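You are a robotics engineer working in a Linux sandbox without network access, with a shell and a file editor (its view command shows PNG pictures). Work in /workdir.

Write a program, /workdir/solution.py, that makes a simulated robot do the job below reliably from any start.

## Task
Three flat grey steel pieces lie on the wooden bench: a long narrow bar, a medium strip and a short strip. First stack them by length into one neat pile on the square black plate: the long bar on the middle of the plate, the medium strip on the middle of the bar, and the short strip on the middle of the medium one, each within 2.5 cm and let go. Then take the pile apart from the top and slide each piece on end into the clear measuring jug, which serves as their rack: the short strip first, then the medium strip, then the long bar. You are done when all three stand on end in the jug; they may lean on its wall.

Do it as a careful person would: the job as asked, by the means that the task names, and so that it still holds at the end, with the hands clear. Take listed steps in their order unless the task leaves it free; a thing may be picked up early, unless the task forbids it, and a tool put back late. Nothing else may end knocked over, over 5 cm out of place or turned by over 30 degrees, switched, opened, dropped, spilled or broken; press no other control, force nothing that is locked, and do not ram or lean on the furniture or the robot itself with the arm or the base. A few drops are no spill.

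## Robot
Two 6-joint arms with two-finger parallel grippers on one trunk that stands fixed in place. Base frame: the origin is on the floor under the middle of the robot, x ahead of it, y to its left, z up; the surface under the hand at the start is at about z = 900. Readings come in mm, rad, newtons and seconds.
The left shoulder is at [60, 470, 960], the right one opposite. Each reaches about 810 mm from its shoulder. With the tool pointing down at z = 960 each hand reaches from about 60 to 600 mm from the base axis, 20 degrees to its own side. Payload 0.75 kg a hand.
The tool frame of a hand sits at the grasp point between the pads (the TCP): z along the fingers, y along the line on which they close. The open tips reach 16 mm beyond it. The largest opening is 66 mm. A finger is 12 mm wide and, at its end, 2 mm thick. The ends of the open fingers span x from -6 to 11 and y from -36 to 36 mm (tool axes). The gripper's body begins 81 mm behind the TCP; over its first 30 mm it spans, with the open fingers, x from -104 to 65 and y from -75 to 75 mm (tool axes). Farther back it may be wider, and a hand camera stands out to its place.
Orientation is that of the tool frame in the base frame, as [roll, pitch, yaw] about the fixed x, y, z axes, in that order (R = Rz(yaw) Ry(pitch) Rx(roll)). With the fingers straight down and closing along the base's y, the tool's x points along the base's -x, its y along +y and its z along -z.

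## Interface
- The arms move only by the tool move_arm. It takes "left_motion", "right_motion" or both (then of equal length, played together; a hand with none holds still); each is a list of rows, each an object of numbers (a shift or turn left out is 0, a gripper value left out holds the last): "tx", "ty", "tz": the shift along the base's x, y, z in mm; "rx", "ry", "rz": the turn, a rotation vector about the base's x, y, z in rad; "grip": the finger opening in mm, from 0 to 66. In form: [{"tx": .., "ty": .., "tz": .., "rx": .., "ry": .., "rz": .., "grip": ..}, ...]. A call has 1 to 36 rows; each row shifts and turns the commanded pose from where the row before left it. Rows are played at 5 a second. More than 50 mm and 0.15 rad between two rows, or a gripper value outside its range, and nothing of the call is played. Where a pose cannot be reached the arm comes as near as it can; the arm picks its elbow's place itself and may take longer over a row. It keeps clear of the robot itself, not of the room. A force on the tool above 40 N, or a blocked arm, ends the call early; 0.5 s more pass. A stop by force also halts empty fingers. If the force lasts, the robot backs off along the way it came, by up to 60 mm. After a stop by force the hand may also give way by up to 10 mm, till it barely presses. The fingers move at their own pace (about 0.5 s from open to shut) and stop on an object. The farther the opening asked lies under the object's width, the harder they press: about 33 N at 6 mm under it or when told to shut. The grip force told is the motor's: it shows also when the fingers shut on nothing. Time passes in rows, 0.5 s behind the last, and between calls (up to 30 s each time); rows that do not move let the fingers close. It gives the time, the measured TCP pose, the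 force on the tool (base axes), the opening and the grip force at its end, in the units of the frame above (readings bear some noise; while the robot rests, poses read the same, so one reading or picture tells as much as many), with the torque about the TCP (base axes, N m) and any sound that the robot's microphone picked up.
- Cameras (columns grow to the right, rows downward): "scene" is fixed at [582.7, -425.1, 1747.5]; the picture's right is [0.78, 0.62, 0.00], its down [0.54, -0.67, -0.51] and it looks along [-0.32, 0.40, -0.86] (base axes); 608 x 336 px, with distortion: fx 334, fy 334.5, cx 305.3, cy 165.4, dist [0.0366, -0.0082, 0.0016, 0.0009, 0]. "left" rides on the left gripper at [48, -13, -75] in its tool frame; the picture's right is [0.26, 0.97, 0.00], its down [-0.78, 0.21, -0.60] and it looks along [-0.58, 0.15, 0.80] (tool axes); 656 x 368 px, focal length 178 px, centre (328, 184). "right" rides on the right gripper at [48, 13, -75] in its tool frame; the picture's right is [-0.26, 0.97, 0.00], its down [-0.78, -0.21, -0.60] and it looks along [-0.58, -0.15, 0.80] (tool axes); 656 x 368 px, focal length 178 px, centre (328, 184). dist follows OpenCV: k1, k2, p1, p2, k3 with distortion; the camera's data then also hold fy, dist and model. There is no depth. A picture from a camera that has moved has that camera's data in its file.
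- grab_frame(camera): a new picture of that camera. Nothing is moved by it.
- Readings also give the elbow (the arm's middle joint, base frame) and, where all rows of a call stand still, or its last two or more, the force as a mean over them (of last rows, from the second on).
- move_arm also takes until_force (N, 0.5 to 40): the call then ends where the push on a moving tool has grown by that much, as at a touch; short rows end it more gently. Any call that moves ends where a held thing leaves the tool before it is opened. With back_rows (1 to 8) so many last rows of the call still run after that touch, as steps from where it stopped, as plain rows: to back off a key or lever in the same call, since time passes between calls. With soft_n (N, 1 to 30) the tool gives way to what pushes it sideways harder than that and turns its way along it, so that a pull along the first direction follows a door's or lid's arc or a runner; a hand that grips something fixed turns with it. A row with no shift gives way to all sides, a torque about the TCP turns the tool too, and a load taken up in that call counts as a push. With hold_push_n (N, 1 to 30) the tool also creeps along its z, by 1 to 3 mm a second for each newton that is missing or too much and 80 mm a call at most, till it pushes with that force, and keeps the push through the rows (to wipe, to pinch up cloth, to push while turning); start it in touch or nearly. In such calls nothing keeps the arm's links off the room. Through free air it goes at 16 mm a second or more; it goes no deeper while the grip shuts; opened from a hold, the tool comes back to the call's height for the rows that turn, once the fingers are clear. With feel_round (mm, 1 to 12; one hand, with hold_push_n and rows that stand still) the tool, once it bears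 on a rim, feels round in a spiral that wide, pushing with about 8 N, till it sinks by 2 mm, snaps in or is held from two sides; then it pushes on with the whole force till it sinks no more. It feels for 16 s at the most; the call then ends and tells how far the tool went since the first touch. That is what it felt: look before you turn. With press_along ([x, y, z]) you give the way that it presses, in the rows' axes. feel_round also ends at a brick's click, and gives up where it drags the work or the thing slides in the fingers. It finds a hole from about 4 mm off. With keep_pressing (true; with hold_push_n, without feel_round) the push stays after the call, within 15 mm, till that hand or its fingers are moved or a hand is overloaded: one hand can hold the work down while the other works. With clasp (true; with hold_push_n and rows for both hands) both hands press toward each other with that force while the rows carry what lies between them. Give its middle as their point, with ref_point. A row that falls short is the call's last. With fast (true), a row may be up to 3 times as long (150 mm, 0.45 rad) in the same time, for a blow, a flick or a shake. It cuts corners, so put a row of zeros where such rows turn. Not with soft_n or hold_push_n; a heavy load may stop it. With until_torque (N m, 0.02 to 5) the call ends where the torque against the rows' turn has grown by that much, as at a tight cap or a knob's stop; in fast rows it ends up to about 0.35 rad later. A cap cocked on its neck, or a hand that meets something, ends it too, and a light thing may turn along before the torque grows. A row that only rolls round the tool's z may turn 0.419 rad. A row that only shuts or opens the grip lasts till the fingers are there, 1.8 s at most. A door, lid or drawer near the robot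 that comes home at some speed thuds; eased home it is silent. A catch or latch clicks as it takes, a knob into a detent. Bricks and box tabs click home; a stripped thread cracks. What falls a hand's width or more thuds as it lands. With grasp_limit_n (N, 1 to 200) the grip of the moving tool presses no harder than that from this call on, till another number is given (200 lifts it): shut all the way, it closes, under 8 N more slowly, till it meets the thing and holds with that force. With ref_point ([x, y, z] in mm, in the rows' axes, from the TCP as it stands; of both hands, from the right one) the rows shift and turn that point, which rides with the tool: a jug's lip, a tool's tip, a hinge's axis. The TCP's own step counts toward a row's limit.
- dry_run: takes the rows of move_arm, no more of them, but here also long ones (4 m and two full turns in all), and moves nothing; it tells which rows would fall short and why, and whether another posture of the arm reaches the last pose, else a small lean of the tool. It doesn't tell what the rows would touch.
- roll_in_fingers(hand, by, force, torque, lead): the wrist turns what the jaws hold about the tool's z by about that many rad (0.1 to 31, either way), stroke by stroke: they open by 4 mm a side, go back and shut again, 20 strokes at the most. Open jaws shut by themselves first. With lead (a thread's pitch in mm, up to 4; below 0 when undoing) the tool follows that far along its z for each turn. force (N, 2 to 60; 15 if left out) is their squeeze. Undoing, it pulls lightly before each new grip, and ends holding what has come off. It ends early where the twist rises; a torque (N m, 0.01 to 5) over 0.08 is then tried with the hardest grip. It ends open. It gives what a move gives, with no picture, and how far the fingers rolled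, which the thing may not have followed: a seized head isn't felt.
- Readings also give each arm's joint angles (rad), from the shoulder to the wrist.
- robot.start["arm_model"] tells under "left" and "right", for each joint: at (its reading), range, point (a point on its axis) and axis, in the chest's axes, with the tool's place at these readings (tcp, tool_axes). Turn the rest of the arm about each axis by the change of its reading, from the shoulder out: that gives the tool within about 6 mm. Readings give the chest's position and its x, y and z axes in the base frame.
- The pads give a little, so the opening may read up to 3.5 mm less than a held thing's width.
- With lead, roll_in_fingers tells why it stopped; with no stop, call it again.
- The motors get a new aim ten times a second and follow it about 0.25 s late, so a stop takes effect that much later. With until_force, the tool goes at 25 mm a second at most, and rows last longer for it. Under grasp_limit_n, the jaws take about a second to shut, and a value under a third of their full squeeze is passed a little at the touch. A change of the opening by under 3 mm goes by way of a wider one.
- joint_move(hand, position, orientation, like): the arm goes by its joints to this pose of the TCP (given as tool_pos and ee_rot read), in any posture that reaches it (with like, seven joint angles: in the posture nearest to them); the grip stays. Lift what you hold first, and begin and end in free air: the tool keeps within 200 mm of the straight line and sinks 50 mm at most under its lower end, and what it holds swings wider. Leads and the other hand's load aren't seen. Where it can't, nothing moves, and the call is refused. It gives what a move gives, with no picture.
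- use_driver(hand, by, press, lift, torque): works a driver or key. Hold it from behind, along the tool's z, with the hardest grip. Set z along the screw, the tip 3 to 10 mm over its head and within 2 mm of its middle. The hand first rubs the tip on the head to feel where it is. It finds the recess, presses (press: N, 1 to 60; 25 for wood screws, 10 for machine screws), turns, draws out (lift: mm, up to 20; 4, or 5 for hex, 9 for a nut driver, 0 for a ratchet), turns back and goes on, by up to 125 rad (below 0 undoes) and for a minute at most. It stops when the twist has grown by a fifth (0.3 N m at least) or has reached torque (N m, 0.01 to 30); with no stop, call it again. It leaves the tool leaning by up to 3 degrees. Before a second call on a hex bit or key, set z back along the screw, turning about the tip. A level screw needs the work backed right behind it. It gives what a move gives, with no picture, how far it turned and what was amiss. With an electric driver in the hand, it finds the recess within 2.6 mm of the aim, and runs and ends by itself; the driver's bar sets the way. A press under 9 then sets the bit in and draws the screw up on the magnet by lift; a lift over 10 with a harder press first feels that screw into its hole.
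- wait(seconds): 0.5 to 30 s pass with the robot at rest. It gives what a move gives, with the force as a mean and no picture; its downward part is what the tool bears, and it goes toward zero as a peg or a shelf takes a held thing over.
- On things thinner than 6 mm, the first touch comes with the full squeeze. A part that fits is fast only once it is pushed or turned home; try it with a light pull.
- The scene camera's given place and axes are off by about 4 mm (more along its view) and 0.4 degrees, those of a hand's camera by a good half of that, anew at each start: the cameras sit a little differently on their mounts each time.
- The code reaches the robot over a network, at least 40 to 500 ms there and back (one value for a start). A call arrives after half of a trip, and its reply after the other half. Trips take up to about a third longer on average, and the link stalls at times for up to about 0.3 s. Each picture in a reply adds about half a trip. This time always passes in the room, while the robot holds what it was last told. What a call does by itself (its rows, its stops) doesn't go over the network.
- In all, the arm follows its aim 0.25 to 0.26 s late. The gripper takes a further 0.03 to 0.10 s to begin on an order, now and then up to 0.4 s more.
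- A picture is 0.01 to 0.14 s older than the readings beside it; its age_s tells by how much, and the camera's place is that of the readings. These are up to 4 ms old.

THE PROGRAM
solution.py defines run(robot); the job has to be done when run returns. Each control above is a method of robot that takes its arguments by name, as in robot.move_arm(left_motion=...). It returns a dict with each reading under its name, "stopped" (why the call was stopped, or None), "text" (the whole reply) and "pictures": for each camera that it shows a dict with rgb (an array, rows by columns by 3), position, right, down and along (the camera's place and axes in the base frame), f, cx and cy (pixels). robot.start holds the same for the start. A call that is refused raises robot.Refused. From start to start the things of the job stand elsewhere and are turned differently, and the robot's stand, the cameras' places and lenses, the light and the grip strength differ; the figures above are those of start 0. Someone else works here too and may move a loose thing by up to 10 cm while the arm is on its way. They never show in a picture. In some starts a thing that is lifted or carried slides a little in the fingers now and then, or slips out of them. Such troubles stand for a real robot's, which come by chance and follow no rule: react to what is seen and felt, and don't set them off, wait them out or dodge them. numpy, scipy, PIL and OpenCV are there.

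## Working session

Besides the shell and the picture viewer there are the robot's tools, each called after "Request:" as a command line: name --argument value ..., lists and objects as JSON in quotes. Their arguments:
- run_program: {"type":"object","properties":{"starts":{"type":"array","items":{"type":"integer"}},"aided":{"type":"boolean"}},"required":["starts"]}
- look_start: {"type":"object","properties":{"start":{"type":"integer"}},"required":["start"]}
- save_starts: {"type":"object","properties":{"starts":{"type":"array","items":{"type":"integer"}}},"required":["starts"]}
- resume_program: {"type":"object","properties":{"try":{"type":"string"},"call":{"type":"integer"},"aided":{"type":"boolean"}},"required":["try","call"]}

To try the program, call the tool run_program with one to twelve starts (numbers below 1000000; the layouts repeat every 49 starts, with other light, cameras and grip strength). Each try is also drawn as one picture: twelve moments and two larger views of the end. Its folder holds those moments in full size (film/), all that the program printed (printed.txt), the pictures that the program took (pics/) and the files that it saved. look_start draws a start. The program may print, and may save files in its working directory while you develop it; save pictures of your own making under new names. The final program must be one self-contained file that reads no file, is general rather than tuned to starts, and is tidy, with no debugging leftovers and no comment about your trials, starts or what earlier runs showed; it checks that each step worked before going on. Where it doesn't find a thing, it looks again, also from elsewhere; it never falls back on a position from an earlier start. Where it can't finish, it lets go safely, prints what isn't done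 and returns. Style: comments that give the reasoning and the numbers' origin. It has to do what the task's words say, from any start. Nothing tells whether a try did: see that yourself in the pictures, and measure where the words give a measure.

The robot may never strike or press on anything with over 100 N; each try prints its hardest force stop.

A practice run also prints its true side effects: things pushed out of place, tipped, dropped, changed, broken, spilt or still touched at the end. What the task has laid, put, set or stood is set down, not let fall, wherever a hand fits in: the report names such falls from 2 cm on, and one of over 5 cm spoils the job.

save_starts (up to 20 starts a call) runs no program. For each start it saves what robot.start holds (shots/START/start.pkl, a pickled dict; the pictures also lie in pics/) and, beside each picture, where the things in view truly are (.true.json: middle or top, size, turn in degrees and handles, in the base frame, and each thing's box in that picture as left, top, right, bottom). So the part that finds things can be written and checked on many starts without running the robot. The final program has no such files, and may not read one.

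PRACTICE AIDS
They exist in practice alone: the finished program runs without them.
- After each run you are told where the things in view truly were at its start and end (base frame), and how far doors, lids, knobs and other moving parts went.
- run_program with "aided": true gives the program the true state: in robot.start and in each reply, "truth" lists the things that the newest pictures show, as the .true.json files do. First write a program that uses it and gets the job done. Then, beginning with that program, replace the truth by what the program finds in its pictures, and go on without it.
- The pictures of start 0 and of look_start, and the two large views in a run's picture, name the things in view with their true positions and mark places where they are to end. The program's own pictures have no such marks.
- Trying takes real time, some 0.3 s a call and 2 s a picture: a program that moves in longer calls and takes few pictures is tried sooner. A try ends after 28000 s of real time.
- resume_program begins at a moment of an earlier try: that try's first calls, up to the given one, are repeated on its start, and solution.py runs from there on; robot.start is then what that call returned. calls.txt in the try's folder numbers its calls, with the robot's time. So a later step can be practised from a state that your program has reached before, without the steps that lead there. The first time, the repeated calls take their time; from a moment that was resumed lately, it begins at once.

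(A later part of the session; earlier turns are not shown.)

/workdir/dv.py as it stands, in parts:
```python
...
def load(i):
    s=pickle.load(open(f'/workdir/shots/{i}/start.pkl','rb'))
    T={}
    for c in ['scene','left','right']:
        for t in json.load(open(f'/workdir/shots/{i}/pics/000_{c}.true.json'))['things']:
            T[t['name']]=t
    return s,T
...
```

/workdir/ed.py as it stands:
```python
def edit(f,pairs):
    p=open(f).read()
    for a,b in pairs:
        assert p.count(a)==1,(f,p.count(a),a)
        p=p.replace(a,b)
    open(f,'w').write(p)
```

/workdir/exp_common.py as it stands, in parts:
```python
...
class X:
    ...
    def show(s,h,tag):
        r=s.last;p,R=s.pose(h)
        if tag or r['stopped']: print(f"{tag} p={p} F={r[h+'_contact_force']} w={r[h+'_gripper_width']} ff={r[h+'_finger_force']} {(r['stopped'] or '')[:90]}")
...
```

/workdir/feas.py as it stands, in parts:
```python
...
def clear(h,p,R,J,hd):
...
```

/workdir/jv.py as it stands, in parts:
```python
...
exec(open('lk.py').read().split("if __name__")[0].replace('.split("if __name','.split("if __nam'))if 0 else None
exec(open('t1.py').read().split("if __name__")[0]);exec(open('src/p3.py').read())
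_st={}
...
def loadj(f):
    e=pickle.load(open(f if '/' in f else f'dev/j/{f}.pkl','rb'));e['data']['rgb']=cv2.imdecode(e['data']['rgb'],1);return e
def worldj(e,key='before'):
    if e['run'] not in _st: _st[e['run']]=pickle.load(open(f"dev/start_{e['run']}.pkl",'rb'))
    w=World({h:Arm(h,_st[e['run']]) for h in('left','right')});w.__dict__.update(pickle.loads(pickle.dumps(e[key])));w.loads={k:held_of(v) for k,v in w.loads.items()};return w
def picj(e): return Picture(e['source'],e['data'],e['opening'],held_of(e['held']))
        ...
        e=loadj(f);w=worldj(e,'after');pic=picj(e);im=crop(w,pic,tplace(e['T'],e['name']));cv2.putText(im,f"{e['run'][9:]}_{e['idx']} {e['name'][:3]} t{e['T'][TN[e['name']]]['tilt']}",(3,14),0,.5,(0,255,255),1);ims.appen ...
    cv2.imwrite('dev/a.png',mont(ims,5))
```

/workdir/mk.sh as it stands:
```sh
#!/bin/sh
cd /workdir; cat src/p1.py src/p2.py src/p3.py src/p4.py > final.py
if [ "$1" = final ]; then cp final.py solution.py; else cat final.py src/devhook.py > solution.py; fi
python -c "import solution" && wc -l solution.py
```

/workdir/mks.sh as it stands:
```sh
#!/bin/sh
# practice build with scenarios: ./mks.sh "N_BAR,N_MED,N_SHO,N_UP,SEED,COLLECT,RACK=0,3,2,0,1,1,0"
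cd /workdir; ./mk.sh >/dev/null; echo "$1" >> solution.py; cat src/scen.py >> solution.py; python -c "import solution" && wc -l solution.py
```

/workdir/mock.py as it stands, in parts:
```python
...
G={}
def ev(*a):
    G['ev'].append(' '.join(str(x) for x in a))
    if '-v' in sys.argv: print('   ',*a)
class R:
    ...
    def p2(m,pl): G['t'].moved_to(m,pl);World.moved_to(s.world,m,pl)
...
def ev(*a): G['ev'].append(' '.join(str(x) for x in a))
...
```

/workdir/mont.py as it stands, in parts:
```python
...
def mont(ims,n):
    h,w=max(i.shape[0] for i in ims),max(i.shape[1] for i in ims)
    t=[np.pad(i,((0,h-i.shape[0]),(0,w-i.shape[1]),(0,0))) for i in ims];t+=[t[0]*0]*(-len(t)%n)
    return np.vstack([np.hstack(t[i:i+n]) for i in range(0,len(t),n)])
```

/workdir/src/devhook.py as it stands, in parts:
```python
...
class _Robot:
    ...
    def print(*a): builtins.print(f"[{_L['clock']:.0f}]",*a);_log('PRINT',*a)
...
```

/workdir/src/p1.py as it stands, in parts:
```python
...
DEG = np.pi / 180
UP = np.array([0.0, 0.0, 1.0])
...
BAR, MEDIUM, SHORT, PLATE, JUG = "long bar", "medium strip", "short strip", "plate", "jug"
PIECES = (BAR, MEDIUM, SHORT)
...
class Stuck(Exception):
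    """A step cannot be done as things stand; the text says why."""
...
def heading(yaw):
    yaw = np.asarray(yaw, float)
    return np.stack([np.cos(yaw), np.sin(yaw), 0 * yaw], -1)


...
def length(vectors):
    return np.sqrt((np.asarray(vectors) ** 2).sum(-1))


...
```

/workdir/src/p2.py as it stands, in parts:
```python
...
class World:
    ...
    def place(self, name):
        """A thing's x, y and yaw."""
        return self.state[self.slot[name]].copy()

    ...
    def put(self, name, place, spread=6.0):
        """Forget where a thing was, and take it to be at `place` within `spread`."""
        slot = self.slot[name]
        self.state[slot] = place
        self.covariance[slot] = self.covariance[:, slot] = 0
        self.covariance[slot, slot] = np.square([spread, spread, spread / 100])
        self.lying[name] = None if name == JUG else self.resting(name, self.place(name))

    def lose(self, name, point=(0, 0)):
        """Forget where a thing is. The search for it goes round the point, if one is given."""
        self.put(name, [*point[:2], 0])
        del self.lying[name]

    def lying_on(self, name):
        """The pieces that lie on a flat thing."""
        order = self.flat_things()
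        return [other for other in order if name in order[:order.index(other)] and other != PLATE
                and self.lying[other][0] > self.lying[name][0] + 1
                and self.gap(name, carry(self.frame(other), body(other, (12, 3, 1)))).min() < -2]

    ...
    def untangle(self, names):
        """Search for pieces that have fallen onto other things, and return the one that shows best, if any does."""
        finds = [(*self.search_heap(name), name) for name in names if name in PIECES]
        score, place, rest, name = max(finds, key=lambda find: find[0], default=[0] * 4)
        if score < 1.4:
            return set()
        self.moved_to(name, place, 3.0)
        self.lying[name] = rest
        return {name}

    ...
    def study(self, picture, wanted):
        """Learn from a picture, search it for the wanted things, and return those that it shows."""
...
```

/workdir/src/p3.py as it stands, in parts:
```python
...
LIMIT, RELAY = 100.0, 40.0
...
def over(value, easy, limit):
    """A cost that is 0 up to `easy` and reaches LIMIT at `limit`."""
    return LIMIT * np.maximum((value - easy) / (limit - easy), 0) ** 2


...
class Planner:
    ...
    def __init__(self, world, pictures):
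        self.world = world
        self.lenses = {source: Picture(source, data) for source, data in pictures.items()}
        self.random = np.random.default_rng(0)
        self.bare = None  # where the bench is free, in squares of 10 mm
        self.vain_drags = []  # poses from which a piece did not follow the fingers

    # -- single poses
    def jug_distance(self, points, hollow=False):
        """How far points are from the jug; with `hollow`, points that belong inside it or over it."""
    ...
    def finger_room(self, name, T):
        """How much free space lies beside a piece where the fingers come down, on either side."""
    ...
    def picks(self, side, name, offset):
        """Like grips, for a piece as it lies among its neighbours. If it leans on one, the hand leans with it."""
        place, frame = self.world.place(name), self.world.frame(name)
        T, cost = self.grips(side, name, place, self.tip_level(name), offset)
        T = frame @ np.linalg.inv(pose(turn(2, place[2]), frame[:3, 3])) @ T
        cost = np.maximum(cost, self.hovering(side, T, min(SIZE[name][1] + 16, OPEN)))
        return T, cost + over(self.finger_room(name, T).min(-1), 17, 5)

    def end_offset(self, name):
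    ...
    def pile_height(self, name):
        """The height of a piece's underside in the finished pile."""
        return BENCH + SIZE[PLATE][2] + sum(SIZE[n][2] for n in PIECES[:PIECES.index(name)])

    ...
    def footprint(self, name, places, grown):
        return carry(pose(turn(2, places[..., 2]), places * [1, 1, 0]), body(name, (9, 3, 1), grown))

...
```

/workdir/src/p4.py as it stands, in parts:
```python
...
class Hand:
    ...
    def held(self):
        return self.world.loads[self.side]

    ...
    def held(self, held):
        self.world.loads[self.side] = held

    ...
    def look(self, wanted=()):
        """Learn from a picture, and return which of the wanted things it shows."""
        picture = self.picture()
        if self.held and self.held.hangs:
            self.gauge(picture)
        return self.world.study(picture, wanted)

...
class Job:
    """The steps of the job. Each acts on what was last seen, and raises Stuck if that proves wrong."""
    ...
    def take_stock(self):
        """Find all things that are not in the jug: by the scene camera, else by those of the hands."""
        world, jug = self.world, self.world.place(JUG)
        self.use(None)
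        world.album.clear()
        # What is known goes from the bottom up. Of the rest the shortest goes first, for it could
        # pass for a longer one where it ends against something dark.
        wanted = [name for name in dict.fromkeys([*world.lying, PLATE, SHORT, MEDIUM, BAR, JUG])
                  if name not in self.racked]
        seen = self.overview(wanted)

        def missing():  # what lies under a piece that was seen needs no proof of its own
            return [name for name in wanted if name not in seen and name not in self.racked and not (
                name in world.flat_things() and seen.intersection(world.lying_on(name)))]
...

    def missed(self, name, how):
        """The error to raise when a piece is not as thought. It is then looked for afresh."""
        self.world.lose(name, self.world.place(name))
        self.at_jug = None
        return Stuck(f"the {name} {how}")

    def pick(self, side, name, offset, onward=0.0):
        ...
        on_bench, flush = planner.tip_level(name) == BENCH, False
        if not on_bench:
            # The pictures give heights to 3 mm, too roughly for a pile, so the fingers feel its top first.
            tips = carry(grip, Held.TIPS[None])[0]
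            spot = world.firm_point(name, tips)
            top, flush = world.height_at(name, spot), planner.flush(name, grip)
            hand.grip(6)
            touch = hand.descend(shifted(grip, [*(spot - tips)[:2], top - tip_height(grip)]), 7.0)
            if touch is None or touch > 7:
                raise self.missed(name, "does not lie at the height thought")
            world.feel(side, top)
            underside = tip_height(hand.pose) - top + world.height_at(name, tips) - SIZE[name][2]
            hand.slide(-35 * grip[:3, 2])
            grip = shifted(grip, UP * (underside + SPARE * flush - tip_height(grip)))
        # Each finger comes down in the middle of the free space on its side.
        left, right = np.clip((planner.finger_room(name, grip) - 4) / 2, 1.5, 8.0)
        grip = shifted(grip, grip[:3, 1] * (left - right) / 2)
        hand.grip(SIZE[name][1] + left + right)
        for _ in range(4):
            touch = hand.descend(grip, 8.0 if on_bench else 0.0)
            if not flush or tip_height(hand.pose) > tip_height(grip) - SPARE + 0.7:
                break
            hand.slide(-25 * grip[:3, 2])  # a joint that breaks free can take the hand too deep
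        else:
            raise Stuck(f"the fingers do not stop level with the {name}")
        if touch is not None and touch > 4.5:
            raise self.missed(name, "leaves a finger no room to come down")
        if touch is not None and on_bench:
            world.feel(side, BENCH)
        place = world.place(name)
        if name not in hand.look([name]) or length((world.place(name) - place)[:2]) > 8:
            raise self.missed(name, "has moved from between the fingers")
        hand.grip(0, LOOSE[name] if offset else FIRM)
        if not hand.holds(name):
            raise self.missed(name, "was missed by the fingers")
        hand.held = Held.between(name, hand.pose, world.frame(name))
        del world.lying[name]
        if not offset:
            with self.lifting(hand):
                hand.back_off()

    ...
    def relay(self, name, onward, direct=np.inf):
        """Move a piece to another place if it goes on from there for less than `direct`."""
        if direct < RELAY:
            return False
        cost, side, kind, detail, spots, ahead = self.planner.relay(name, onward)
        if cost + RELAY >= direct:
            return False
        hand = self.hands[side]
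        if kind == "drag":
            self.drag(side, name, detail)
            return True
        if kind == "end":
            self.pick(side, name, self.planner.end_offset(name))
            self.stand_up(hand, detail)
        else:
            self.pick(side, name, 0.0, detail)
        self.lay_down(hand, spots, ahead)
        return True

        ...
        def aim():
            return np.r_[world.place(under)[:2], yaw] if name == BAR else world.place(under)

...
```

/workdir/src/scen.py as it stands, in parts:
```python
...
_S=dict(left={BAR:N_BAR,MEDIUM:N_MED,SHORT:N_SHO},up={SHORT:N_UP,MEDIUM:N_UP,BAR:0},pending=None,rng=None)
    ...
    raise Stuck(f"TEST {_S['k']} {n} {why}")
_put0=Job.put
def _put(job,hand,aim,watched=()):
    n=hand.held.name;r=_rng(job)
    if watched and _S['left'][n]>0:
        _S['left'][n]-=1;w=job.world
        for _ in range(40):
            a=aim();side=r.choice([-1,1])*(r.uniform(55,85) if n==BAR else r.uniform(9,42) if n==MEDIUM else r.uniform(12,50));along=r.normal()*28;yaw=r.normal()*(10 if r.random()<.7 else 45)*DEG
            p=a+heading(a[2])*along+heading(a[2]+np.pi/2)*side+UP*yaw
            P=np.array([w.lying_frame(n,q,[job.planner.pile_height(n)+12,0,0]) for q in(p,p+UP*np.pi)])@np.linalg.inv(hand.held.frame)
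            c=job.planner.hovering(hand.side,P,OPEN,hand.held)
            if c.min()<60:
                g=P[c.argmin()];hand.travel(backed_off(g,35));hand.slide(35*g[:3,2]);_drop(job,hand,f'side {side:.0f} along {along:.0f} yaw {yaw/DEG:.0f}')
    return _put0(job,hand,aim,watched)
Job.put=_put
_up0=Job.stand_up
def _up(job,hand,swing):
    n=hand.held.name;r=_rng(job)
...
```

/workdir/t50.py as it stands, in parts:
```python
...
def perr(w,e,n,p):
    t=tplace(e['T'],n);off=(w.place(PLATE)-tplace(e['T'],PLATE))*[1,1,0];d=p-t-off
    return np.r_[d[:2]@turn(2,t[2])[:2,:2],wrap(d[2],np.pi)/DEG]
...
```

```bash
cd /workdir; export OMP_NUM_THREADS=1; sed -i 's/        if score < 1.4:/        if score < 1.7:  # what the short strip can score on the bare medium one, whose edges it shares/' src/p2.py; cat > t53.py <<'E'
exec(open('t50.py').read().split("if __name__=='__main__':\n  for g")[0])
for f in pickle.load(open('dev/files.pkl','rb'))[int(sys.argv[1])::2]:
    e=loadj(f);n=e['name']
    if e.get('probe'): continue
    pic=picj(e);w=worldj(e)
    if n not in w.lying: continue
    d0=perr(w,e,n,w.place(n));s=w.study(pic,e['wanted']);d=perr(w,e,n,w.place(n))
    print('C',f"{e['run'][9:]}_{e['idx']} {n[:3]} t{e['T'][TN[n]]['tilt']} l{length(w.lying[n][1:])/DEG:.0f} {d0} {d}",'BAD' if abs(d).max()>4.5 else '','UNSEEN' if n not in s else '',flush=True)
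E
(python t53.py 0 > dev/o0.txt 2>&1 &  python t53.py 1 > dev/o1.txt 2>&1; wait); cat dev/o0.txt dev/o1.txt | cut -c1 | sort | uniq -c;  cat dev/o0.txt dev/o1.txt | grep -E 'BAD|UNS' | sort; for s in 35 30 13 6 47; do echo == $s; cut -c1-120 runs/040_start$s/printed.txt | uniq -f1 -c | tail -22; done
```

```text
    107 C
C 13_25 med t9 l5 [ 32.4  29.9 -13. ] [33.9 -0.1  1.2] BAD UNSEEN
C 13_32 med t8 l5 [28.5 25.9 -0.9] [31.4  0.5  1.8] BAD UNSEEN
C 13_57 med t13 l13 [ 1.4 -1.2 -1.6] [ 1.3 -1.2 -1.6]  UNSEEN
C 13_64 med t12 l13 [ 0.4 -1.4 -2.6] [ 0.4 -1.3 -2.6]  UNSEEN
C 13_71 med t12 l13 [ 0.4 -1.5 -1.8] [ 0.4 -1.5 -1.8]  UNSEEN
C 30_63 med t13 l14 [ 2.  -4.4 -1.4] [ 2.2 -4.4 -1.4]  UNSEEN
C 40_24 med t8 l8 [-0.8 -4.4 -4.5] [-0.9 -4.4 -4.4]  UNSEEN
C 40_38 med t12 l13 [ 2.1 -2.1  1. ] [ 2.1 -1.8  0.9]  UNSEEN
C 40_45 med t12 l13 [ 0.1 -3.9  2.9] [ 0.2 -3.9  2.9]  UNSEEN
C 40_89 sho t0 l0 [-0.6  0.3  0.2] [-0.6  0.2  0.2]  UNSEEN
C 47_50 sho t0 l4 [31.7 21.2 -7.3] [28.5 -1.2 -1.7] BAD UNSEEN
C 6_27 med t8 l8 [-2.3  4.7  4.6] [-2.4  4.7  4.5] BAD UNSEEN
C 6_34 med t7 l8 [-2.7  4.8  5.3] [-2.6  4.9  5.2] BAD UNSEEN
C 6_41 med t7 l8 [-3.4  1.3  2.7] [-3.3  1.1  2.7]  UNSEEN
C 6_69 med t12 l16 [-114.    -4.1   -0.6] [-114.    -4.1   -0.6] BAD UNSEEN
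C 6_76 med t11 l2 [-117.1   -0.9   -0. ] [-117.1   -0.9   -0. ] BAD UNSEEN
C 6_83 med t11 l0 [-118.5    0.7    0.5] [-118.5    0.7    0.5] BAD UNSEEN
== 35
      1 [142] Trying again: TEST 1 medium strip side -38 along -7 yaw -3.
      5 [171] Trying again: the right hand cannot get to its place.
      1 [193] Given up: the right hand cannot get to its place. Not done: building the pile, standing the short strip in the jug
      1 END ('lon', 0, 906.0, 266) ('med', 0, 906.0, 271) ('sho', 0, 900.0, 140)
      1 calls 151 looks 26 cpu 16
== 30
      1 [186] Trying again: the medium strip does not lie as it did.
      1 [243] Trying again: the medium strip has slipped out of the fingers.
      1 [361] Trying again: TEST 1 medium strip side -34 along -17 yaw -7.
      1 [430] Trying again: the medium strip has moved from between the fingers.
      1 [549] Trying again: TEST 2 medium strip side 10 along -23 yaw 9.
      1 [639] Trying again: TEST 3 medium strip side 24 along 15 yaw -6.
      1 [729] Trying again: the medium strip has moved from between the fingers.
      1 [908] Trying again: TEST 4 short strip side -33 along 2 yaw -0.
      5 [956] Trying again: the left hand cannot get to its place.
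      1 [987] Given up: the left hand cannot get to its place. Not done: building the pile, standing the short strip in the jug,
      1 END ('lon', 0, 906.0, 195) ('med', 0, 916.0, 194) ('sho', 21, 906.0, 239)
      1 calls 644 looks 86 cpu 55
== 13
      1 [127] Trying again: TEST 1 medium strip side -36 along 5 yaw 1.
      1 [427] Trying again: TEST 2 medium strip side 10 along 32 yaw 41.
      1 [495] Trying again: TEST 3 medium strip side -23 along 14 yaw -11.
      4 [552] Trying again: the medium strip has moved from between the fingers.
      1 [906] Trying again: TEST 4 short strip side -43 along -11 yaw -24.
      1 [992] Trying again: TEST 5 short strip side 22 along 36 yaw 5.
      5 [1029] Trying again: the left hand cannot get to its place.
      1 [1046] Given up: the left hand cannot get to its place. Not done: building the pile, standing the short strip in the jug
      1 END ('lon', 0, 906.0, 187) ('med', 0, 916.0, 187) ('sho', 26, 900.0, 166)
      1 calls 810 looks 112 cpu 64
== 6
      1 [257] Trying again: TEST 1 medium strip side -40 along 11 yaw -66.
      4 [348] Trying again: the medium strip has moved from between the fingers.
      1 [724] Trying again: TEST 2 medium strip side -31 along -42 yaw -11.
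      1 [812] Trying again: TEST 3 medium strip side 21 along -6 yaw -2.
      1 [1156] Trying again: the medium strip was missed by the fingers.
      1 [1205] Trying again: the left hand cannot get to its place.
      1 [1337] Trying again: TEST 4 short strip side -22 along -24 yaw -2.
      1 [1411] Trying again: TEST 5 short strip side -18 along -12 yaw 9.
      1 [1496] Done: the pile was built, and all three pieces stand in the jug.
      1 END ('lon', 0, 906.0, 188) ('med', 0, 916.0, 192) ('sho', 0, 924.0, 191)
      1 calls 976 looks 123 cpu 76
== 47
      1 [133] Trying again: the medium strip has slipped out of the fingers.
      1 [212] Trying again: TEST 1 medium strip side 14 along 48 yaw 9.
      1 [331] Trying again: TEST 2 medium strip side 27 along 37 yaw 6.
      1 [437] Trying again: TEST 3 medium strip side 17 along -7 yaw 5.
      1 [576] Trying again: TEST 4 short strip side 46 along 26 yaw -16.
      1 [768] Trying again: TEST 5 short strip side -24 along -31 yaw -52.
      1 [901] Trying again: the medium strip was missed by the fingers.
      2 [1002] Trying again: the medium strip has slipped out of the fingers.
      1 [1277] Done: the pile was built, and all three pieces stand in the jug.
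      1 END ('lon', 0, 906.0, 247) ('med', 0, 916.0, 243) ('sho', 0, 924.0, 242)
      1 calls 838 looks 103 cpu 47
```

```bash
cd /workdir; export OMP_NUM_THREADS=1; cat > t54.py <<'E'
exec(open('t50.py').read().split("if __name__=='__main__':\n  for g")[0])
ims=[]
for a in sys.argv[1:]:
    s,i=a.split('_');e=loadj(f'040_start{s}_{int(i):03d}');pic=picj(e);w=worldj(e);w.study(pic,e['wanted']);im=show(w,pic)[:260,100:560].copy();cv2.putText(im,a,(5,18),0,.6,(0,255,255),2);ims.append(im)
cv2.imwrite('dev/a.png',mont(ims,3))
E
python t54.py 13_57 30_63 40_24 40_38 40_89 6_27 6_41 6_68 6_69; grep -n "look#6[789]\|STOPPED" runs/040_start6/log.txt | cut -c1-200
```

```text
212:[442   674] STOPPED stopped in row 3 (left hand): the force on the tool passed its limit at 40 N (the readings
213:[444   678] STOPPED stopped in row 3 (left hand): the force on the tool passed its limit at 40 N (the readings
217:[454   689] STOPPED stopped in row 5 (left hand): the force on the tool passed its limit at 40 N (the readings
218:[456   692] STOPPED stopped in row 4 (left hand): the force on the tool passed its limit at 40 N (the readings
219:[458   696] STOPPED stopped in row 6 (left hand): the force on the tool passed its limit at 40 N (the readings
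220:[460   699] STOPPED stopped in row 5 (left hand): the force on the tool passed its limit at 40 N (the readings
221:[462   702] STOPPED stopped in row 6 (left hand): the force on the tool passed its limit at 40 N (the readings
271:[564   867]   look#67 right cam [1.1 1.6 0.1] conf f,jug  seen  pla[-2.9 -0.7 -0.2] sho[-4.   2.1  0.1] jug[-4.4  1.8  0. ] lon[-3.5  2.7  4.4] H2 0.1s
277:[572   891]   look#68 left cam [ 0.7 -0.1  0.4] conf f,med,pla  seen med pla[-2.8 -0.7 -0.2] sho[-3.8  2.   0.1] jug[-4.3  1.7  0. ] lon[-3.4  2.7  4.4] <[912.4   0.8 -14.1] t13 z912.0>med[-3.9 -0
281:[585   908]   look#69 left cam [-0.8  1.  -0.9] conf f,pla med=0.35/114 seen  pla[-2.7 -0.7 -0.2] sho[-3.8  2.   0.1] jug[-4.3  1.7  0. ] lon[-2.4  1.7  2.4] <[909.4   2.4 -15.9] t12 z911.0>med[-1
```

View /workdir/dev/a.png

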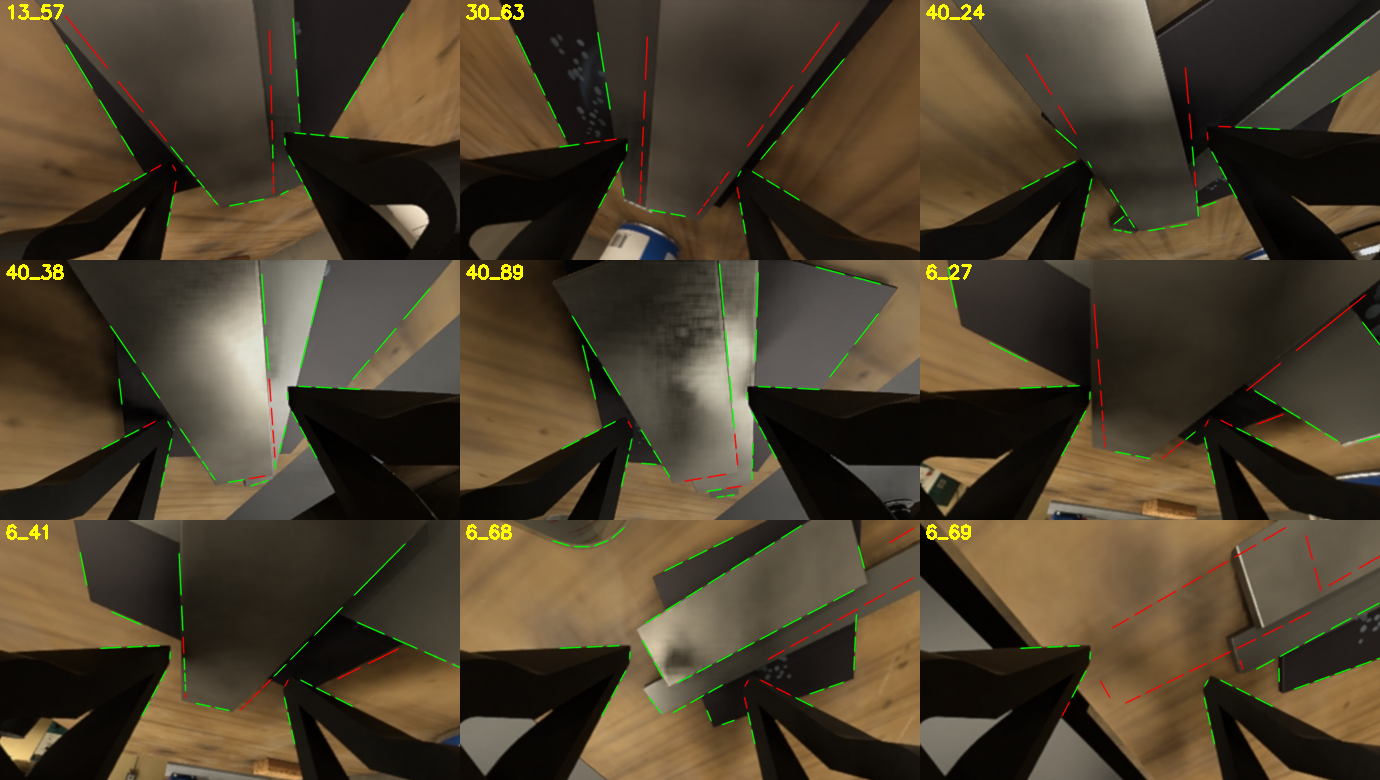

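```bash
cd /workdir; sed -n 203,226p runs/040_start6/log.txt | cut -c1-230; sed -n 272,282p runs/040_start6/log.txt | cut -c1-200; for s in 35 30 13; do echo == $s; tail -14 runs/040_start$s/log.txt | cut -c1-260 | head -8; done
```

```text
[425   639] SEEDED pla[-2.9 -0.6 -0.2] sho[-4.2  2.2  0.1] jug[-4.6  1.8  0. ] lon[-3.5 -0.2  0.4] <[909.3  -7.3  -0. ] t7 z910.0>med[-2.9 -0.6  0. ]
[425   639]   relay? medium strip ['59.37', 'right', 'middle', '']
[425   639] pick  left medium strip 0.00 
[428   648]   travel right [ 300. -560. 1180.] yt[-21.  11.] off [1.  1.  0.4] room 660 el 79
[432   663]   travel left [468.  -4. 970.] yt[-89.  28.] off [ 0.5 -0.7 -0.2] room 39 el 29
[433   663]   look#54 left cam [-0.3  0.1 -1.1] conf f,lon,med  seen med pla[-2.9 -0.5 -0.2] sho[-4.2  2.3  0.1] jug[-4.6  1.9  0. ] lon[-3.5 -0.   0.4] <[909.3  -7.3  -0. ] t7 z910.0>med[-3.1 -0.8 -0.1] H2 0.1s
[434   664]   grip (6,) -> 6.9
[439   670]   lower -> 3.1 off [-0.4  1.2  5.8] el 23
[441   673]   grip (np.float64(66.0),) -> 66.0
[442   674] STOPPED stopped in row 3 (left hand): the force on the tool passed its limit at 40 N (the readings
[444   678] STOPPED stopped in row 3 (left hand): the force on the tool passed its limit at 40 N (the readings
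[451   686]   lower -> None off [-0.1  3.5 -4.1] el 27
[452   686]   look#55 left cam [0.2 0.2 0.9] conf f,med  seen med pla[-2.8 -0.6 -0.2] sho[-4.   2.1  0.1] jug[-4.5  1.7  0. ] lon[-3.4 -0.3  0.4] <[909.3  -7.3  -0. ] t7 z909.0>med[-3.4  0.9  0.9] H2 0.1s
[453   688]   grip (0, 200.0) -> 49.6
[454   689] STOPPED stopped in row 5 (left hand): the force on the tool passed its limit at 40 N (the readings
[456   692] STOPPED stopped in row 4 (left hand): the force on the tool passed its limit at 40 N (the readings
[458   696] STOPPED stopped in row 6 (left hand): the force on the tool passed its limit at 40 N (the readings
[460   699] STOPPED stopped in row 5 (left hand): the force on the tool passed its limit at 40 N (the readings
[462   702] STOPPED stopped in row 6 (left hand): the force on the tool passed its limit at 40 N (the readings
[470   718]   travel left [410.  11. 976.] yt[-11.  34.] off [-0.8 -0.5  0.9] room 54 el 58 held err [-6.5 -1.7  0.8] tilt 1 z [956.0, 967.0]
[472   721]   grip (66.0,) -> 65.8
[475   724]   grip (0,) -> 0.2
[475   724] PRINT Trying again: TEST 2 medium strip side -31 along -42 yaw -11.
[475   724] free_hands 
[564   867] SEEDED pla[-2.9 -0.7 -0.2] sho[-4.   2.1  0.1] jug[-4.4  1.8  0. ] lon[-3.5  2.7  4.4] <[912.4   0.8 -14.1] t13 z912.0>med[-2.9 -0.7  0. ]
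[564   867]   relay? medium strip ['150.84', 'left', 'drag', '29']
[564   867] drag  left medium strip 29
[567   877]   travel right [ 300. -560. 1180.] yt[-21.  11.] off [-0.4 -1.2 -0.3] room 662 el 79
[571   891]   travel left [412.  59. 980.] yt[-135.  -10.] off [-1.  -0.4 -0.4] room 27 el 31
[572   891]   look#68 left cam [ 0.7 -0.1  0.4] conf f,med,pla  seen med pla[-2.8 -0.7 -0.2] sho[-3.8  2.   0.1] jug[-4.3  1.7  0. ] lon[-3.4  2.7  4.4] <[912.4   0.8 -14.1] t13 z912.0>med[-3.9 -0.3  
[573   892]   grip (3,) -> 2.6
[580   900]   lower -> 3.9 off [1.9 0.8 4. ] el 40
[584   908]   grip (66.0,) -> 65.7
[585   908]   look#69 left cam [-0.8  1.  -0.9] conf f,pla med=0.35/114 seen  pla[-2.7 -0.7 -0.2] sho[-3.8  2.   0.1] jug[-4.3  1.7  0. ] lon[-2.4  1.7  2.4] <[909.4   2.4 -15.9] t12 z911.0>med[-116.8
[589   919]   travel left [ 300.  560. 1180.] yt[21. 11.] off [-0.1  0.9  0.4] room 308 el 80
== 35
[146   190] pick  right medium strip 0.00 
[146   190] PRINT Trying again: the right hand cannot get to its place.
[146   190] free_hands 
[147   192]   grip (66.0,) -> 66.2
[148   193]   grip (66.0,) -> 65.9
[148   193] take_stock 
[149   193]   look#25 scene cam [ 0.1 -0.1 -0.1] conf jug,lon,med,pla,sho  seen jug,lon,med,pla,sho pla[ 6.2 -3.8 -0.5] sho[7.  0.6 0. ] jug[ 6.7 -1.4 -0. ] lon[ 6.2 -3.7 -0.3] med[ 6.7 -2.5 -0.5] H2 0.1s
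[149   193] STOCK pla[ 6.2 -3.8 -0.5] sho[7.  0.6 0. ] jug[ 6.7 -1.4 -0. ] lon[ 6.2 -3.7 -0.3] med[ 6.7 -2.5 -0.5]
== 30
[639   982] pick  left short strip 0.00 
[639   982] PRINT Trying again: the left hand cannot get to its place.
[639   982] free_hands 
[640   986]   grip (66.0,) -> 65.9
[641   987]   grip (66.0,) -> 65.7
[641   987] take_stock 
[642   987]   look#85 scene cam [ 0.1  0.  -0.1] conf jug,lon,med,pla,sho  seen jug,lon,med,pla,sho pla[-2.6 -1.  -0.2] jug[-0.8 -1.2  0. ] lon[-2.3 -2.1  0.1] med[-2.  -1.9 -0. ] <[906.   0.   0.] t21 z915.0>sho[-3.1 -1.6 -0.2] H2 0.1s
[642   987] STOCK pla[-2.6 -1.  -0.2] jug[-0.8 -1.2  0. ] lon[-2.3 -2.1  0.1] med[-2.  -1.9 -0. ] <[906.   0.   0.] t21 z915.0>sho[-3.1 -1.6 -0.2]
== 13
[805  1042] pick  left short strip 0.00 
[805  1042] PRINT Trying again: the left hand cannot get to its place.
[805  1042] free_hands 
[806  1045]   grip (66.0,) -> 65.9
[807  1046]   grip (66.0,) -> 65.8
[807  1046] take_stock 
[808  1046]   look#111 scene cam [-0.1  0.  -0. ] conf jug,lon,med,pla,sho  seen jug,lon,med,pla,sho pla[-3.  -1.8 -0.3] jug[-1.6 -0.2  0. ] lon[-4.5 -2.4  0.9] med[-3.8 -1.5 -0.7] <[914.9   4.3  26.3] t26 z915.0>sho[-2.8 -2.  -0.3] H1 0.1s
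[808  1046] STOCK pla[-3.  -1.8 -0.3] jug[-1.6 -0.2  0. ] lon[-4.5 -2.4  0.9] med[-3.8 -1.5 -0.7] <[914.9   4.3  26.3] t26 z915.0>sho[-2.8 -2.  -0.3]
```

```bash
cd /workdir; cat mock.py
```

```text
"""Logic test with a kinematic stand-in: python mock.py first last seed [-q] [-n: no troubles] [-v]"""
import sys,time,traceback,copy
exec(open('final.py').read())
from dv import load
np.set_printoptions(precision=1,suppress=True,linewidth=200)
TN={BAR:'sawn flat bar',MEDIUM:'long butt strip',SHORT:'short butt strip',PLATE:'scaly cover plate',JUG:'water jug'}
def tplace(T,n):
    t=T[TN[n]];c=np.array(t['centre'],float);a=np.radians(t['yaw'])
    if n==JUG:c=c-14.5*heading(a)
    return np.array([c[0],c[1],a])
G={}
def ev(*a):
    G['ev'].append(' '.join(str(x) for x in a))
    if '-v' in sys.argv: print('   ',*a)
class R:
    Refused=RuntimeError
    def __init__(s,start): s.start=start
    def grab_frame(s,camera): return s.start
def sync(w):
    t=G['t'];w.lying={}
    for n in t.lying: w.put(n,t.place(n),1.)
    w.handle_votes=-20.*(np.abs(wrap(BEARINGS-t.place(JUG)[2]))>6*DEG)
def study(w,pic,wanted):
    sync(w);return {n for n in wanted if n in G['t'].lying}
World.study=study
World.gauge=lambda w,pic,held,sw:held
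Hand.picture=lambda s:type('P',(),{})()
Hand.slack=lambda s,a:(np.full(6,1e-9),np.zeros(6))
def free(t,n,pl):
    p=Planner(t,{});pts=carry(pose(turn(2,pl[2]),pl*[1,1,0]+UP*935),body(n,(12,3,1))) if n!=JUG else pl*[1,1,0]+ring(62,935)
    if pts[:,0].min()<290 or pts[:,0].max()>(700 if n!=JUG else 680) or np.abs(pts[:,1]).max()>520: return False
    if n!=JUG and p.jug_distance(pts).min()<5: return False
    return all(t.gap(o,pts).min()>4 for o in t.flat_things([n]))
def disturb():
    t,rng=G['t'],G['rng']
    for _ in range(50):
        n=rng.choice([n for n in t.lying if n==JUG or ((t.lying[n][0]==BENCH or '-w' in sys.argv) and not t.lying_on(n)) or n==PLATE and '-w' in sys.argv])
        if n==PLATE and t.lying_on(n):
            pl=t.place(n)+np.r_[heading(rng.uniform(0,7))[:2]*rng.uniform(40,100),rng.uniform(-.3,.3)];u=copy.deepcopy(t);u.moved_to(n,pl);riders=t.lying_on(n);v=copy.deepcopy(u)
            for m in riders+[n]: del v.lying[m]
            if all(free(v,m,u.place(m)) for m in riders+[n]): t.moved_to(n,pl);ev('MOVED pile',pl);return
            continue
        pl=t.place(n)+np.r_[heading(rng.uniform(0,7))[:2]*rng.uniform(40,100),rng.uniform(-.4,.4)]
        if free(t,n,pl): t.put(n,pl,1.);ev('MOVED',n,pl);return
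def call(s,rows,driven=0.,**o):
    w,t,rng=s.world,G['t'],G['rng'];G['calls']+=1
    if 'grip' in rows[0]:
        g=rows[0]['grip'];s.width=g
        if g==0:
            if not s.held:
                tips=carry(s.pose,Held.TIPS[None])[0]
                n=[n for n in t.flat_things([PLATE]) if t.gap(n,tips)<0][-1];del t.lying[n];s.width=SIZE[n][1]
            else: s.width=SIZE[s.held.name][1]
        return None
    T=w.readings[s.side];p=Planner(t,{})
    for r in rows:
        T0=T;T=nudged(T,np.array([r.get(k,0) for k in('tx','ty','tz','rx','ry','rz')]))
        ins=length((carry(T,Held.TIPS[None])[0]-t.frame(JUG)[:3,3])[:2])<50;room=p.room(s.side,T,s.width,s.held,ins)
        wh=lambda:'/'.join([f.name for f in traceback.extract_stack() if f.filename=='<string>'][3:-2])
        if s.held:
            k=wh().split('/');k='/'.join([x for x in k if x in('pick','put','stand_up','slide_in','lay_down','back_off','travel','inspect','sink')]);prop=k=='stand_up' and p.floor_room(T,None)<SIZE[s.held.name][0]-INSET[s.held.name]-20
            ex=s.arm.burden(T,WEIGHT[s.held.name]*(PROPPED if prop else 1))-LIFTS;up=(s.arm.joints(T)-s.arm.joints(T0))[1]*1000
            if ex>0:
                e=G['ex'].setdefault(s.held.name[:3]+':'+k,[0,0]);e[0]=max(e[0],ex);e[1]+=max(up,0)*(ex>.15)
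        if room<G['room']: G['room']=float(room);G['rw']=wh()+' z%.0f w%.0f t%.0f'%(T[2,3],s.width,yaw_and_tilt(T)[1]/DEG)
        if G['calls']>12 and p.strain(s.side,T)>G['strain']: G['strain']=float(p.strain(s.side,T));G['sw']=wh()
    w.readings[s.side]=T;s.aim=s.angles
    if s.held and len(rows)>2 and rng.random()<G['slip'] and p.floor_room(T,None)>10:
        n=s.held.name;c=(T@s.held.frame)[:3,3];s.held=None;w.lose(n,c);s.width=0
        if length((c-t.place(JUG))[:2])<45: ev('SLIP into jug',n)
        else:
            for k in range(200):
                pl=np.r_[c[:2]+rng.normal(size=2)*(20+k/3),rng.uniform(0,3.2)]
                if free(t,n,pl) or (k<3 and t.gap(PLATE,pl)<-20): break
            t.put(n,pl,1.);ev('SLIP',n,pl)
        raise Stuck(f"the {n} has slipped out of the fingers")
Hand.call=call
def lower(s,way,probe,beyond,push=3.5):
    s.advance([way(10.)]);s.advance([way(0.)]);return 0.
Hand.lower=lower
_tr=Hand.travel
def travel(s,goal):
    if G['moves'] and G['rng'].random()<.06 and apart(s.pose,goal)>100: G['moves']-=1;disturb()
    _tr(s,goal)
Hand.travel=travel
World.feel=lambda *a:None
_lg=Job.let_go
def let_go(s,h):
    f=h.pose@h.held.frame;G['t'].put(h.held.name,[f[0,3],f[1,3],np.arctan2(f[1,0],f[0,0])],1.);_lg(s,h)
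Job.let_go=let_go
_sh=Job.drag
def drag(s,side,n,which):
    ev('drag',side,n,which)
    def p2(m,pl): G['t'].moved_to(m,pl);World.moved_to(s.world,m,pl)
    s.world.moved_to=p2
    try:_sh(s,side,n,which)
    finally: del s.world.moved_to
Job.drag=drag
_pk=Job.pick
def pick(s,side,n,off,onward=0.):
    ev('pick',side[0],n[:3],'end' if off else 'mid',s.world.place(n)*[1,1,1/DEG],'%.0f'%s.planner.picks(side,n,off)[1].min());G['picks']+=1;_pk(s,side,n,off,onward)
Job.pick=pick
_pr=print
def print(*a):
    if G.get('on'): ev('PRINT',*a)
    else: _pr(*a,flush=True)
def ev(*a): G['ev'].append(' '.join(str(x) for x in a))
if __name__=='__main__':
  a,b,seed=map(int,sys.argv[1:4]);step=2 if '-2' in sys.argv else 1
  for i in range(a,b+1,step):
    s,T=load(i);t=World({h:Arm(h,s) for h in('left','right')})
    for n in (PLATE,JUG)+PIECES: t.put(n,tplace(T,n),1.)
    t.handle_votes=-20.*(np.abs(wrap(BEARINGS-t.place(JUG)[2]))>6*DEG)
    q='-n' not in sys.argv;G.update(sw='',rw='',ex={},t=t,rng=np.random.default_rng(seed*100+i),ev=[],calls=0,room=99.,strain=0.,picks=0,slip=.02*q,moves=2*q,on=True);t0=time.time()
    try: run(R(s))
    except Exception: ev(traceback.format_exc())
    G['on']=False;ok=any('Done' in e for e in G['ev'])
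    other=[e for e in G['ev'] if 'PRINT' in e and not any(k in e for k in('Done','slipped','has moved from'))]
    if not ok or other or G['room']<3 or G['strain']>100 or G['picks']>10 or '-v' in sys.argv: print(i,'ok' if ok else 'FAIL','picks',G['picks'],'calls',G['calls'],'room %.0f %s strain %.0f %s'%(G['room'],G['rw']*(G['room']<3),G['strain'],G['sw']*(G['strain']>100)),'%.0fs'%(time.time()-t0),'drag'*any('drag' in e for e in G['ev']),*[o[20:] for o in other[:2]])
    if G['ex'] and '-x' in sys.argv: print(i,'picks',G['picks'],*['%s %.1f/%.0f'%(k,*v) for k,v in G['ex'].items()])
    if not ok or '-v' in sys.argv:
        for e in G['ev'][-(60 if '-v' in sys.argv else 14):]: print('     ',e[-600:])
```

```bash
cd /workdir; export OMP_NUM_THREADS=1; python - <<'E'
from ed import edit
edit('src/p4.py',[
('''        if name not in hand.look([name]) or length((world.place(name) - place)[:2]) > 8:
''','''        # From this close a piece on other steel may not show, but there the fingers have felt it.
        if (name not in hand.look([name]) and on_bench) or length((world.place(name) - place)[:2]) > 8:
'''),
("        world.album.clear()\n","        world.doubt()\n"),
])
edit('src/p2.py',[
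('''    def lying_on(self, name):
''','''    def doubt(self):
        """Allow for the pieces having been nudged since the last pictures."""
        self.album = []
        for name in PIECES:
            self.covariance[self.slot[name], self.slot[name]] += np.square([3, 3, 2 * DEG])

    def lying_on(self, name):
''')])
edit('src/scen.py',[("[job.planner.pile_height(n)+12,0,0]","np.array([job.planner.pile_height(n)+12,0,0])")])
edit('mock.py',[("_pr=print\n","""_put0=Job.put
def jput(job,hand,aim,watched=()):
    n=hand.held.name;r=G['rng'];t=G['t']
    if '-j' in sys.argv and watched and n not in G['j']:
        G['j'].add(n)
        for _ in range(99):
            a=aim();side=r.choice([-1,1])*(r.uniform(20,85) if n==BAR else r.uniform(9,48) if n==MEDIUM else r.uniform(12,58));along=r.normal()*28;yaw=r.normal()*(8 if r.random()<.7 else 45)*DEG
            p=a+heading(a[2])*along+heading(a[2]+np.pi/2)*side+UP*yaw
            if job.planner.jug_distance(job.planner.footprint(n,p,0.)+UP*915).min()>0: break
        hand.held=None;job.world.lose(n,p);hand.width=0;t.put(n,p,1.);ev('JUMBLE',n,p*[1,1,1/DEG],'side %.0f'%side,t.lying[n]*[1,1/DEG,1/DEG])
        raise Stuck(f"the {n} has slipped out of the fingers")
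    return _put0(job,hand,aim,watched)
Job.put=jput
if '-j' in sys.argv: Job.rack_next=lambda s:True
_pr=print
"""),("G.update(sw=''","G.update(j=set(),sw=''"),("G['ev'][-(60 if '-v' in sys.argv else 14):]","([e for e in G['ev'] if 'JUMBLE' in e][-1:]+G['ev'][-2:] if '-j' in sys.argv and '-v' not in sys.argv else G['ev'][-(60 if '-v' in sys.argv else 14):])")])
E
./mk.sh; (timeout 560 python mock.py 0 48 1 -2 -n -j > dev/o0.txt 2>&1 & timeout 560 python mock.py 1 48 1 -2 -n -j > dev/o1.txt 2>&1; wait); cat dev/o0.txt dev/o1.txt | cut -c1-200
```

```text
2373 solution.py
34 FAIL picks 11 calls 126 room 48  strain 3  20s  the left hand cannot get to its place. the left hand cannot get to its place.
      JUMBLE short strip [511.6  -8.8 111.4] side -43 [917.1   3.6  22. ]
      pick l sho mid [511.6  -8.8 111.4] 278
      PRINT Given up: the left hand cannot get to its place. Not done: building the pile, standing the short strip in the jug, standing the medium strip in the jug, standing the long bar in the jug.
17 FAIL picks 9 calls 87 room 55  strain 34  23s  the right hand cannot get to its place. the right hand cannot get to its place.
      JUMBLE medium strip [ 658.3 -113.    37.9] side -43 [906.  -0.   0.]
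      pick r med mid [ 658.3 -113.    37.9] 226
      PRINT Given up: the right hand cannot get to its place. Not done: building the pile, standing the short strip in the jug, standing the medium strip in the jug, standing the long bar in the jug.
27 ok picks 8 calls 217 room 0 relay z932 w3 t10 strain 27  15s drag
35 ok picks 6 calls 138 room 2 pick/back_off/slide/follow z970 w50 t39 strain 16  13s 
39 FAIL picks 9 calls 84 room 51  strain 1  20s  the right hand cannot get to its place. the right hand cannot get to its place.
      JUMBLE medium strip [534.8  13.3  42. ] side 39 [906.  -0.   0.]
      pick r med mid [534.8  13.3  42. ] 250
      PRINT Given up: the right hand cannot get to its place. Not done: building the pile, standing the short strip in the jug, standing the medium strip in the jug, standing the long bar in the jug.
```

```bash
cd /workdir; export OMP_NUM_THREADS=1; python - <<'E'
from ed import edit
edit('src/p3.py',[
("        self.vain_drags = []  # poses from which a piece did not follow the fingers\n","        self.vain_grips, self.vain_drags = [], []  # poses that were tried to no avail\n"),
("        return T, cost + over(self.finger_room(name, T).min(-1), 17, 5)\n","""        cost += sum(RELAY * (length((T - vain)[..., :3, 3]) < 20) for vain in self.vain_grips)
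        return T, cost + over(self.finger_room(name, T).min(-1), 17, 5)
"""),
])
edit('src/p4.py',[
("        if cost + RELAY >= direct:\n","        if cost + RELAY * (direct < 1.5 * LIMIT) >= direct:\n"),
('''    def missed(self, name, how):
        """The error to raise when a piece is not as thought. It is then looked for afresh."""
''','''    def missed(self, name, how, *grips):
        """The error to raise when a piece is not as thought. It is looked for afresh, and the grips are shunned."""
        self.planner.vain_grips += grips
'''),
('''            if touch is None or touch > 7:
                raise self.missed(name, "does not lie at the height thought")''','''            if touch is None or touch > 7:
                raise self.missed(name, "does not lie at the height thought", grip)'''),
('"leaves a finger no room to come down")','"leaves a finger no room to come down", grip)'),
('''"was missed by the fingers")
''','''"was missed by the fingers", grip)
        planner.vain_grips = []
'''),
])
edit('src/scen.py',[("r.uniform(9,42) if n==MEDIUM else r.uniform(12,50));along=r.normal()*28;yaw=r.normal()*(10 if r.random()<.7 else 45)*DEG","r.uniform(9,42) if n==MEDIUM else r.uniform(12,50));along=r.normal()*28;yaw=r.normal()*(10 if r.random()<.7 else 45)*DEG\n            if n==SHORT and not _S['left'][n]: side,along,yaw=r.normal(size=3)*[2,8,2*DEG]")])
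E
./mks.sh "N_BAR,N_MED,N_SHO,N_UP,SEED,COLLECT,RACK=0,2,3,0,2,0,0"
```

```text
2432 solution.py
```

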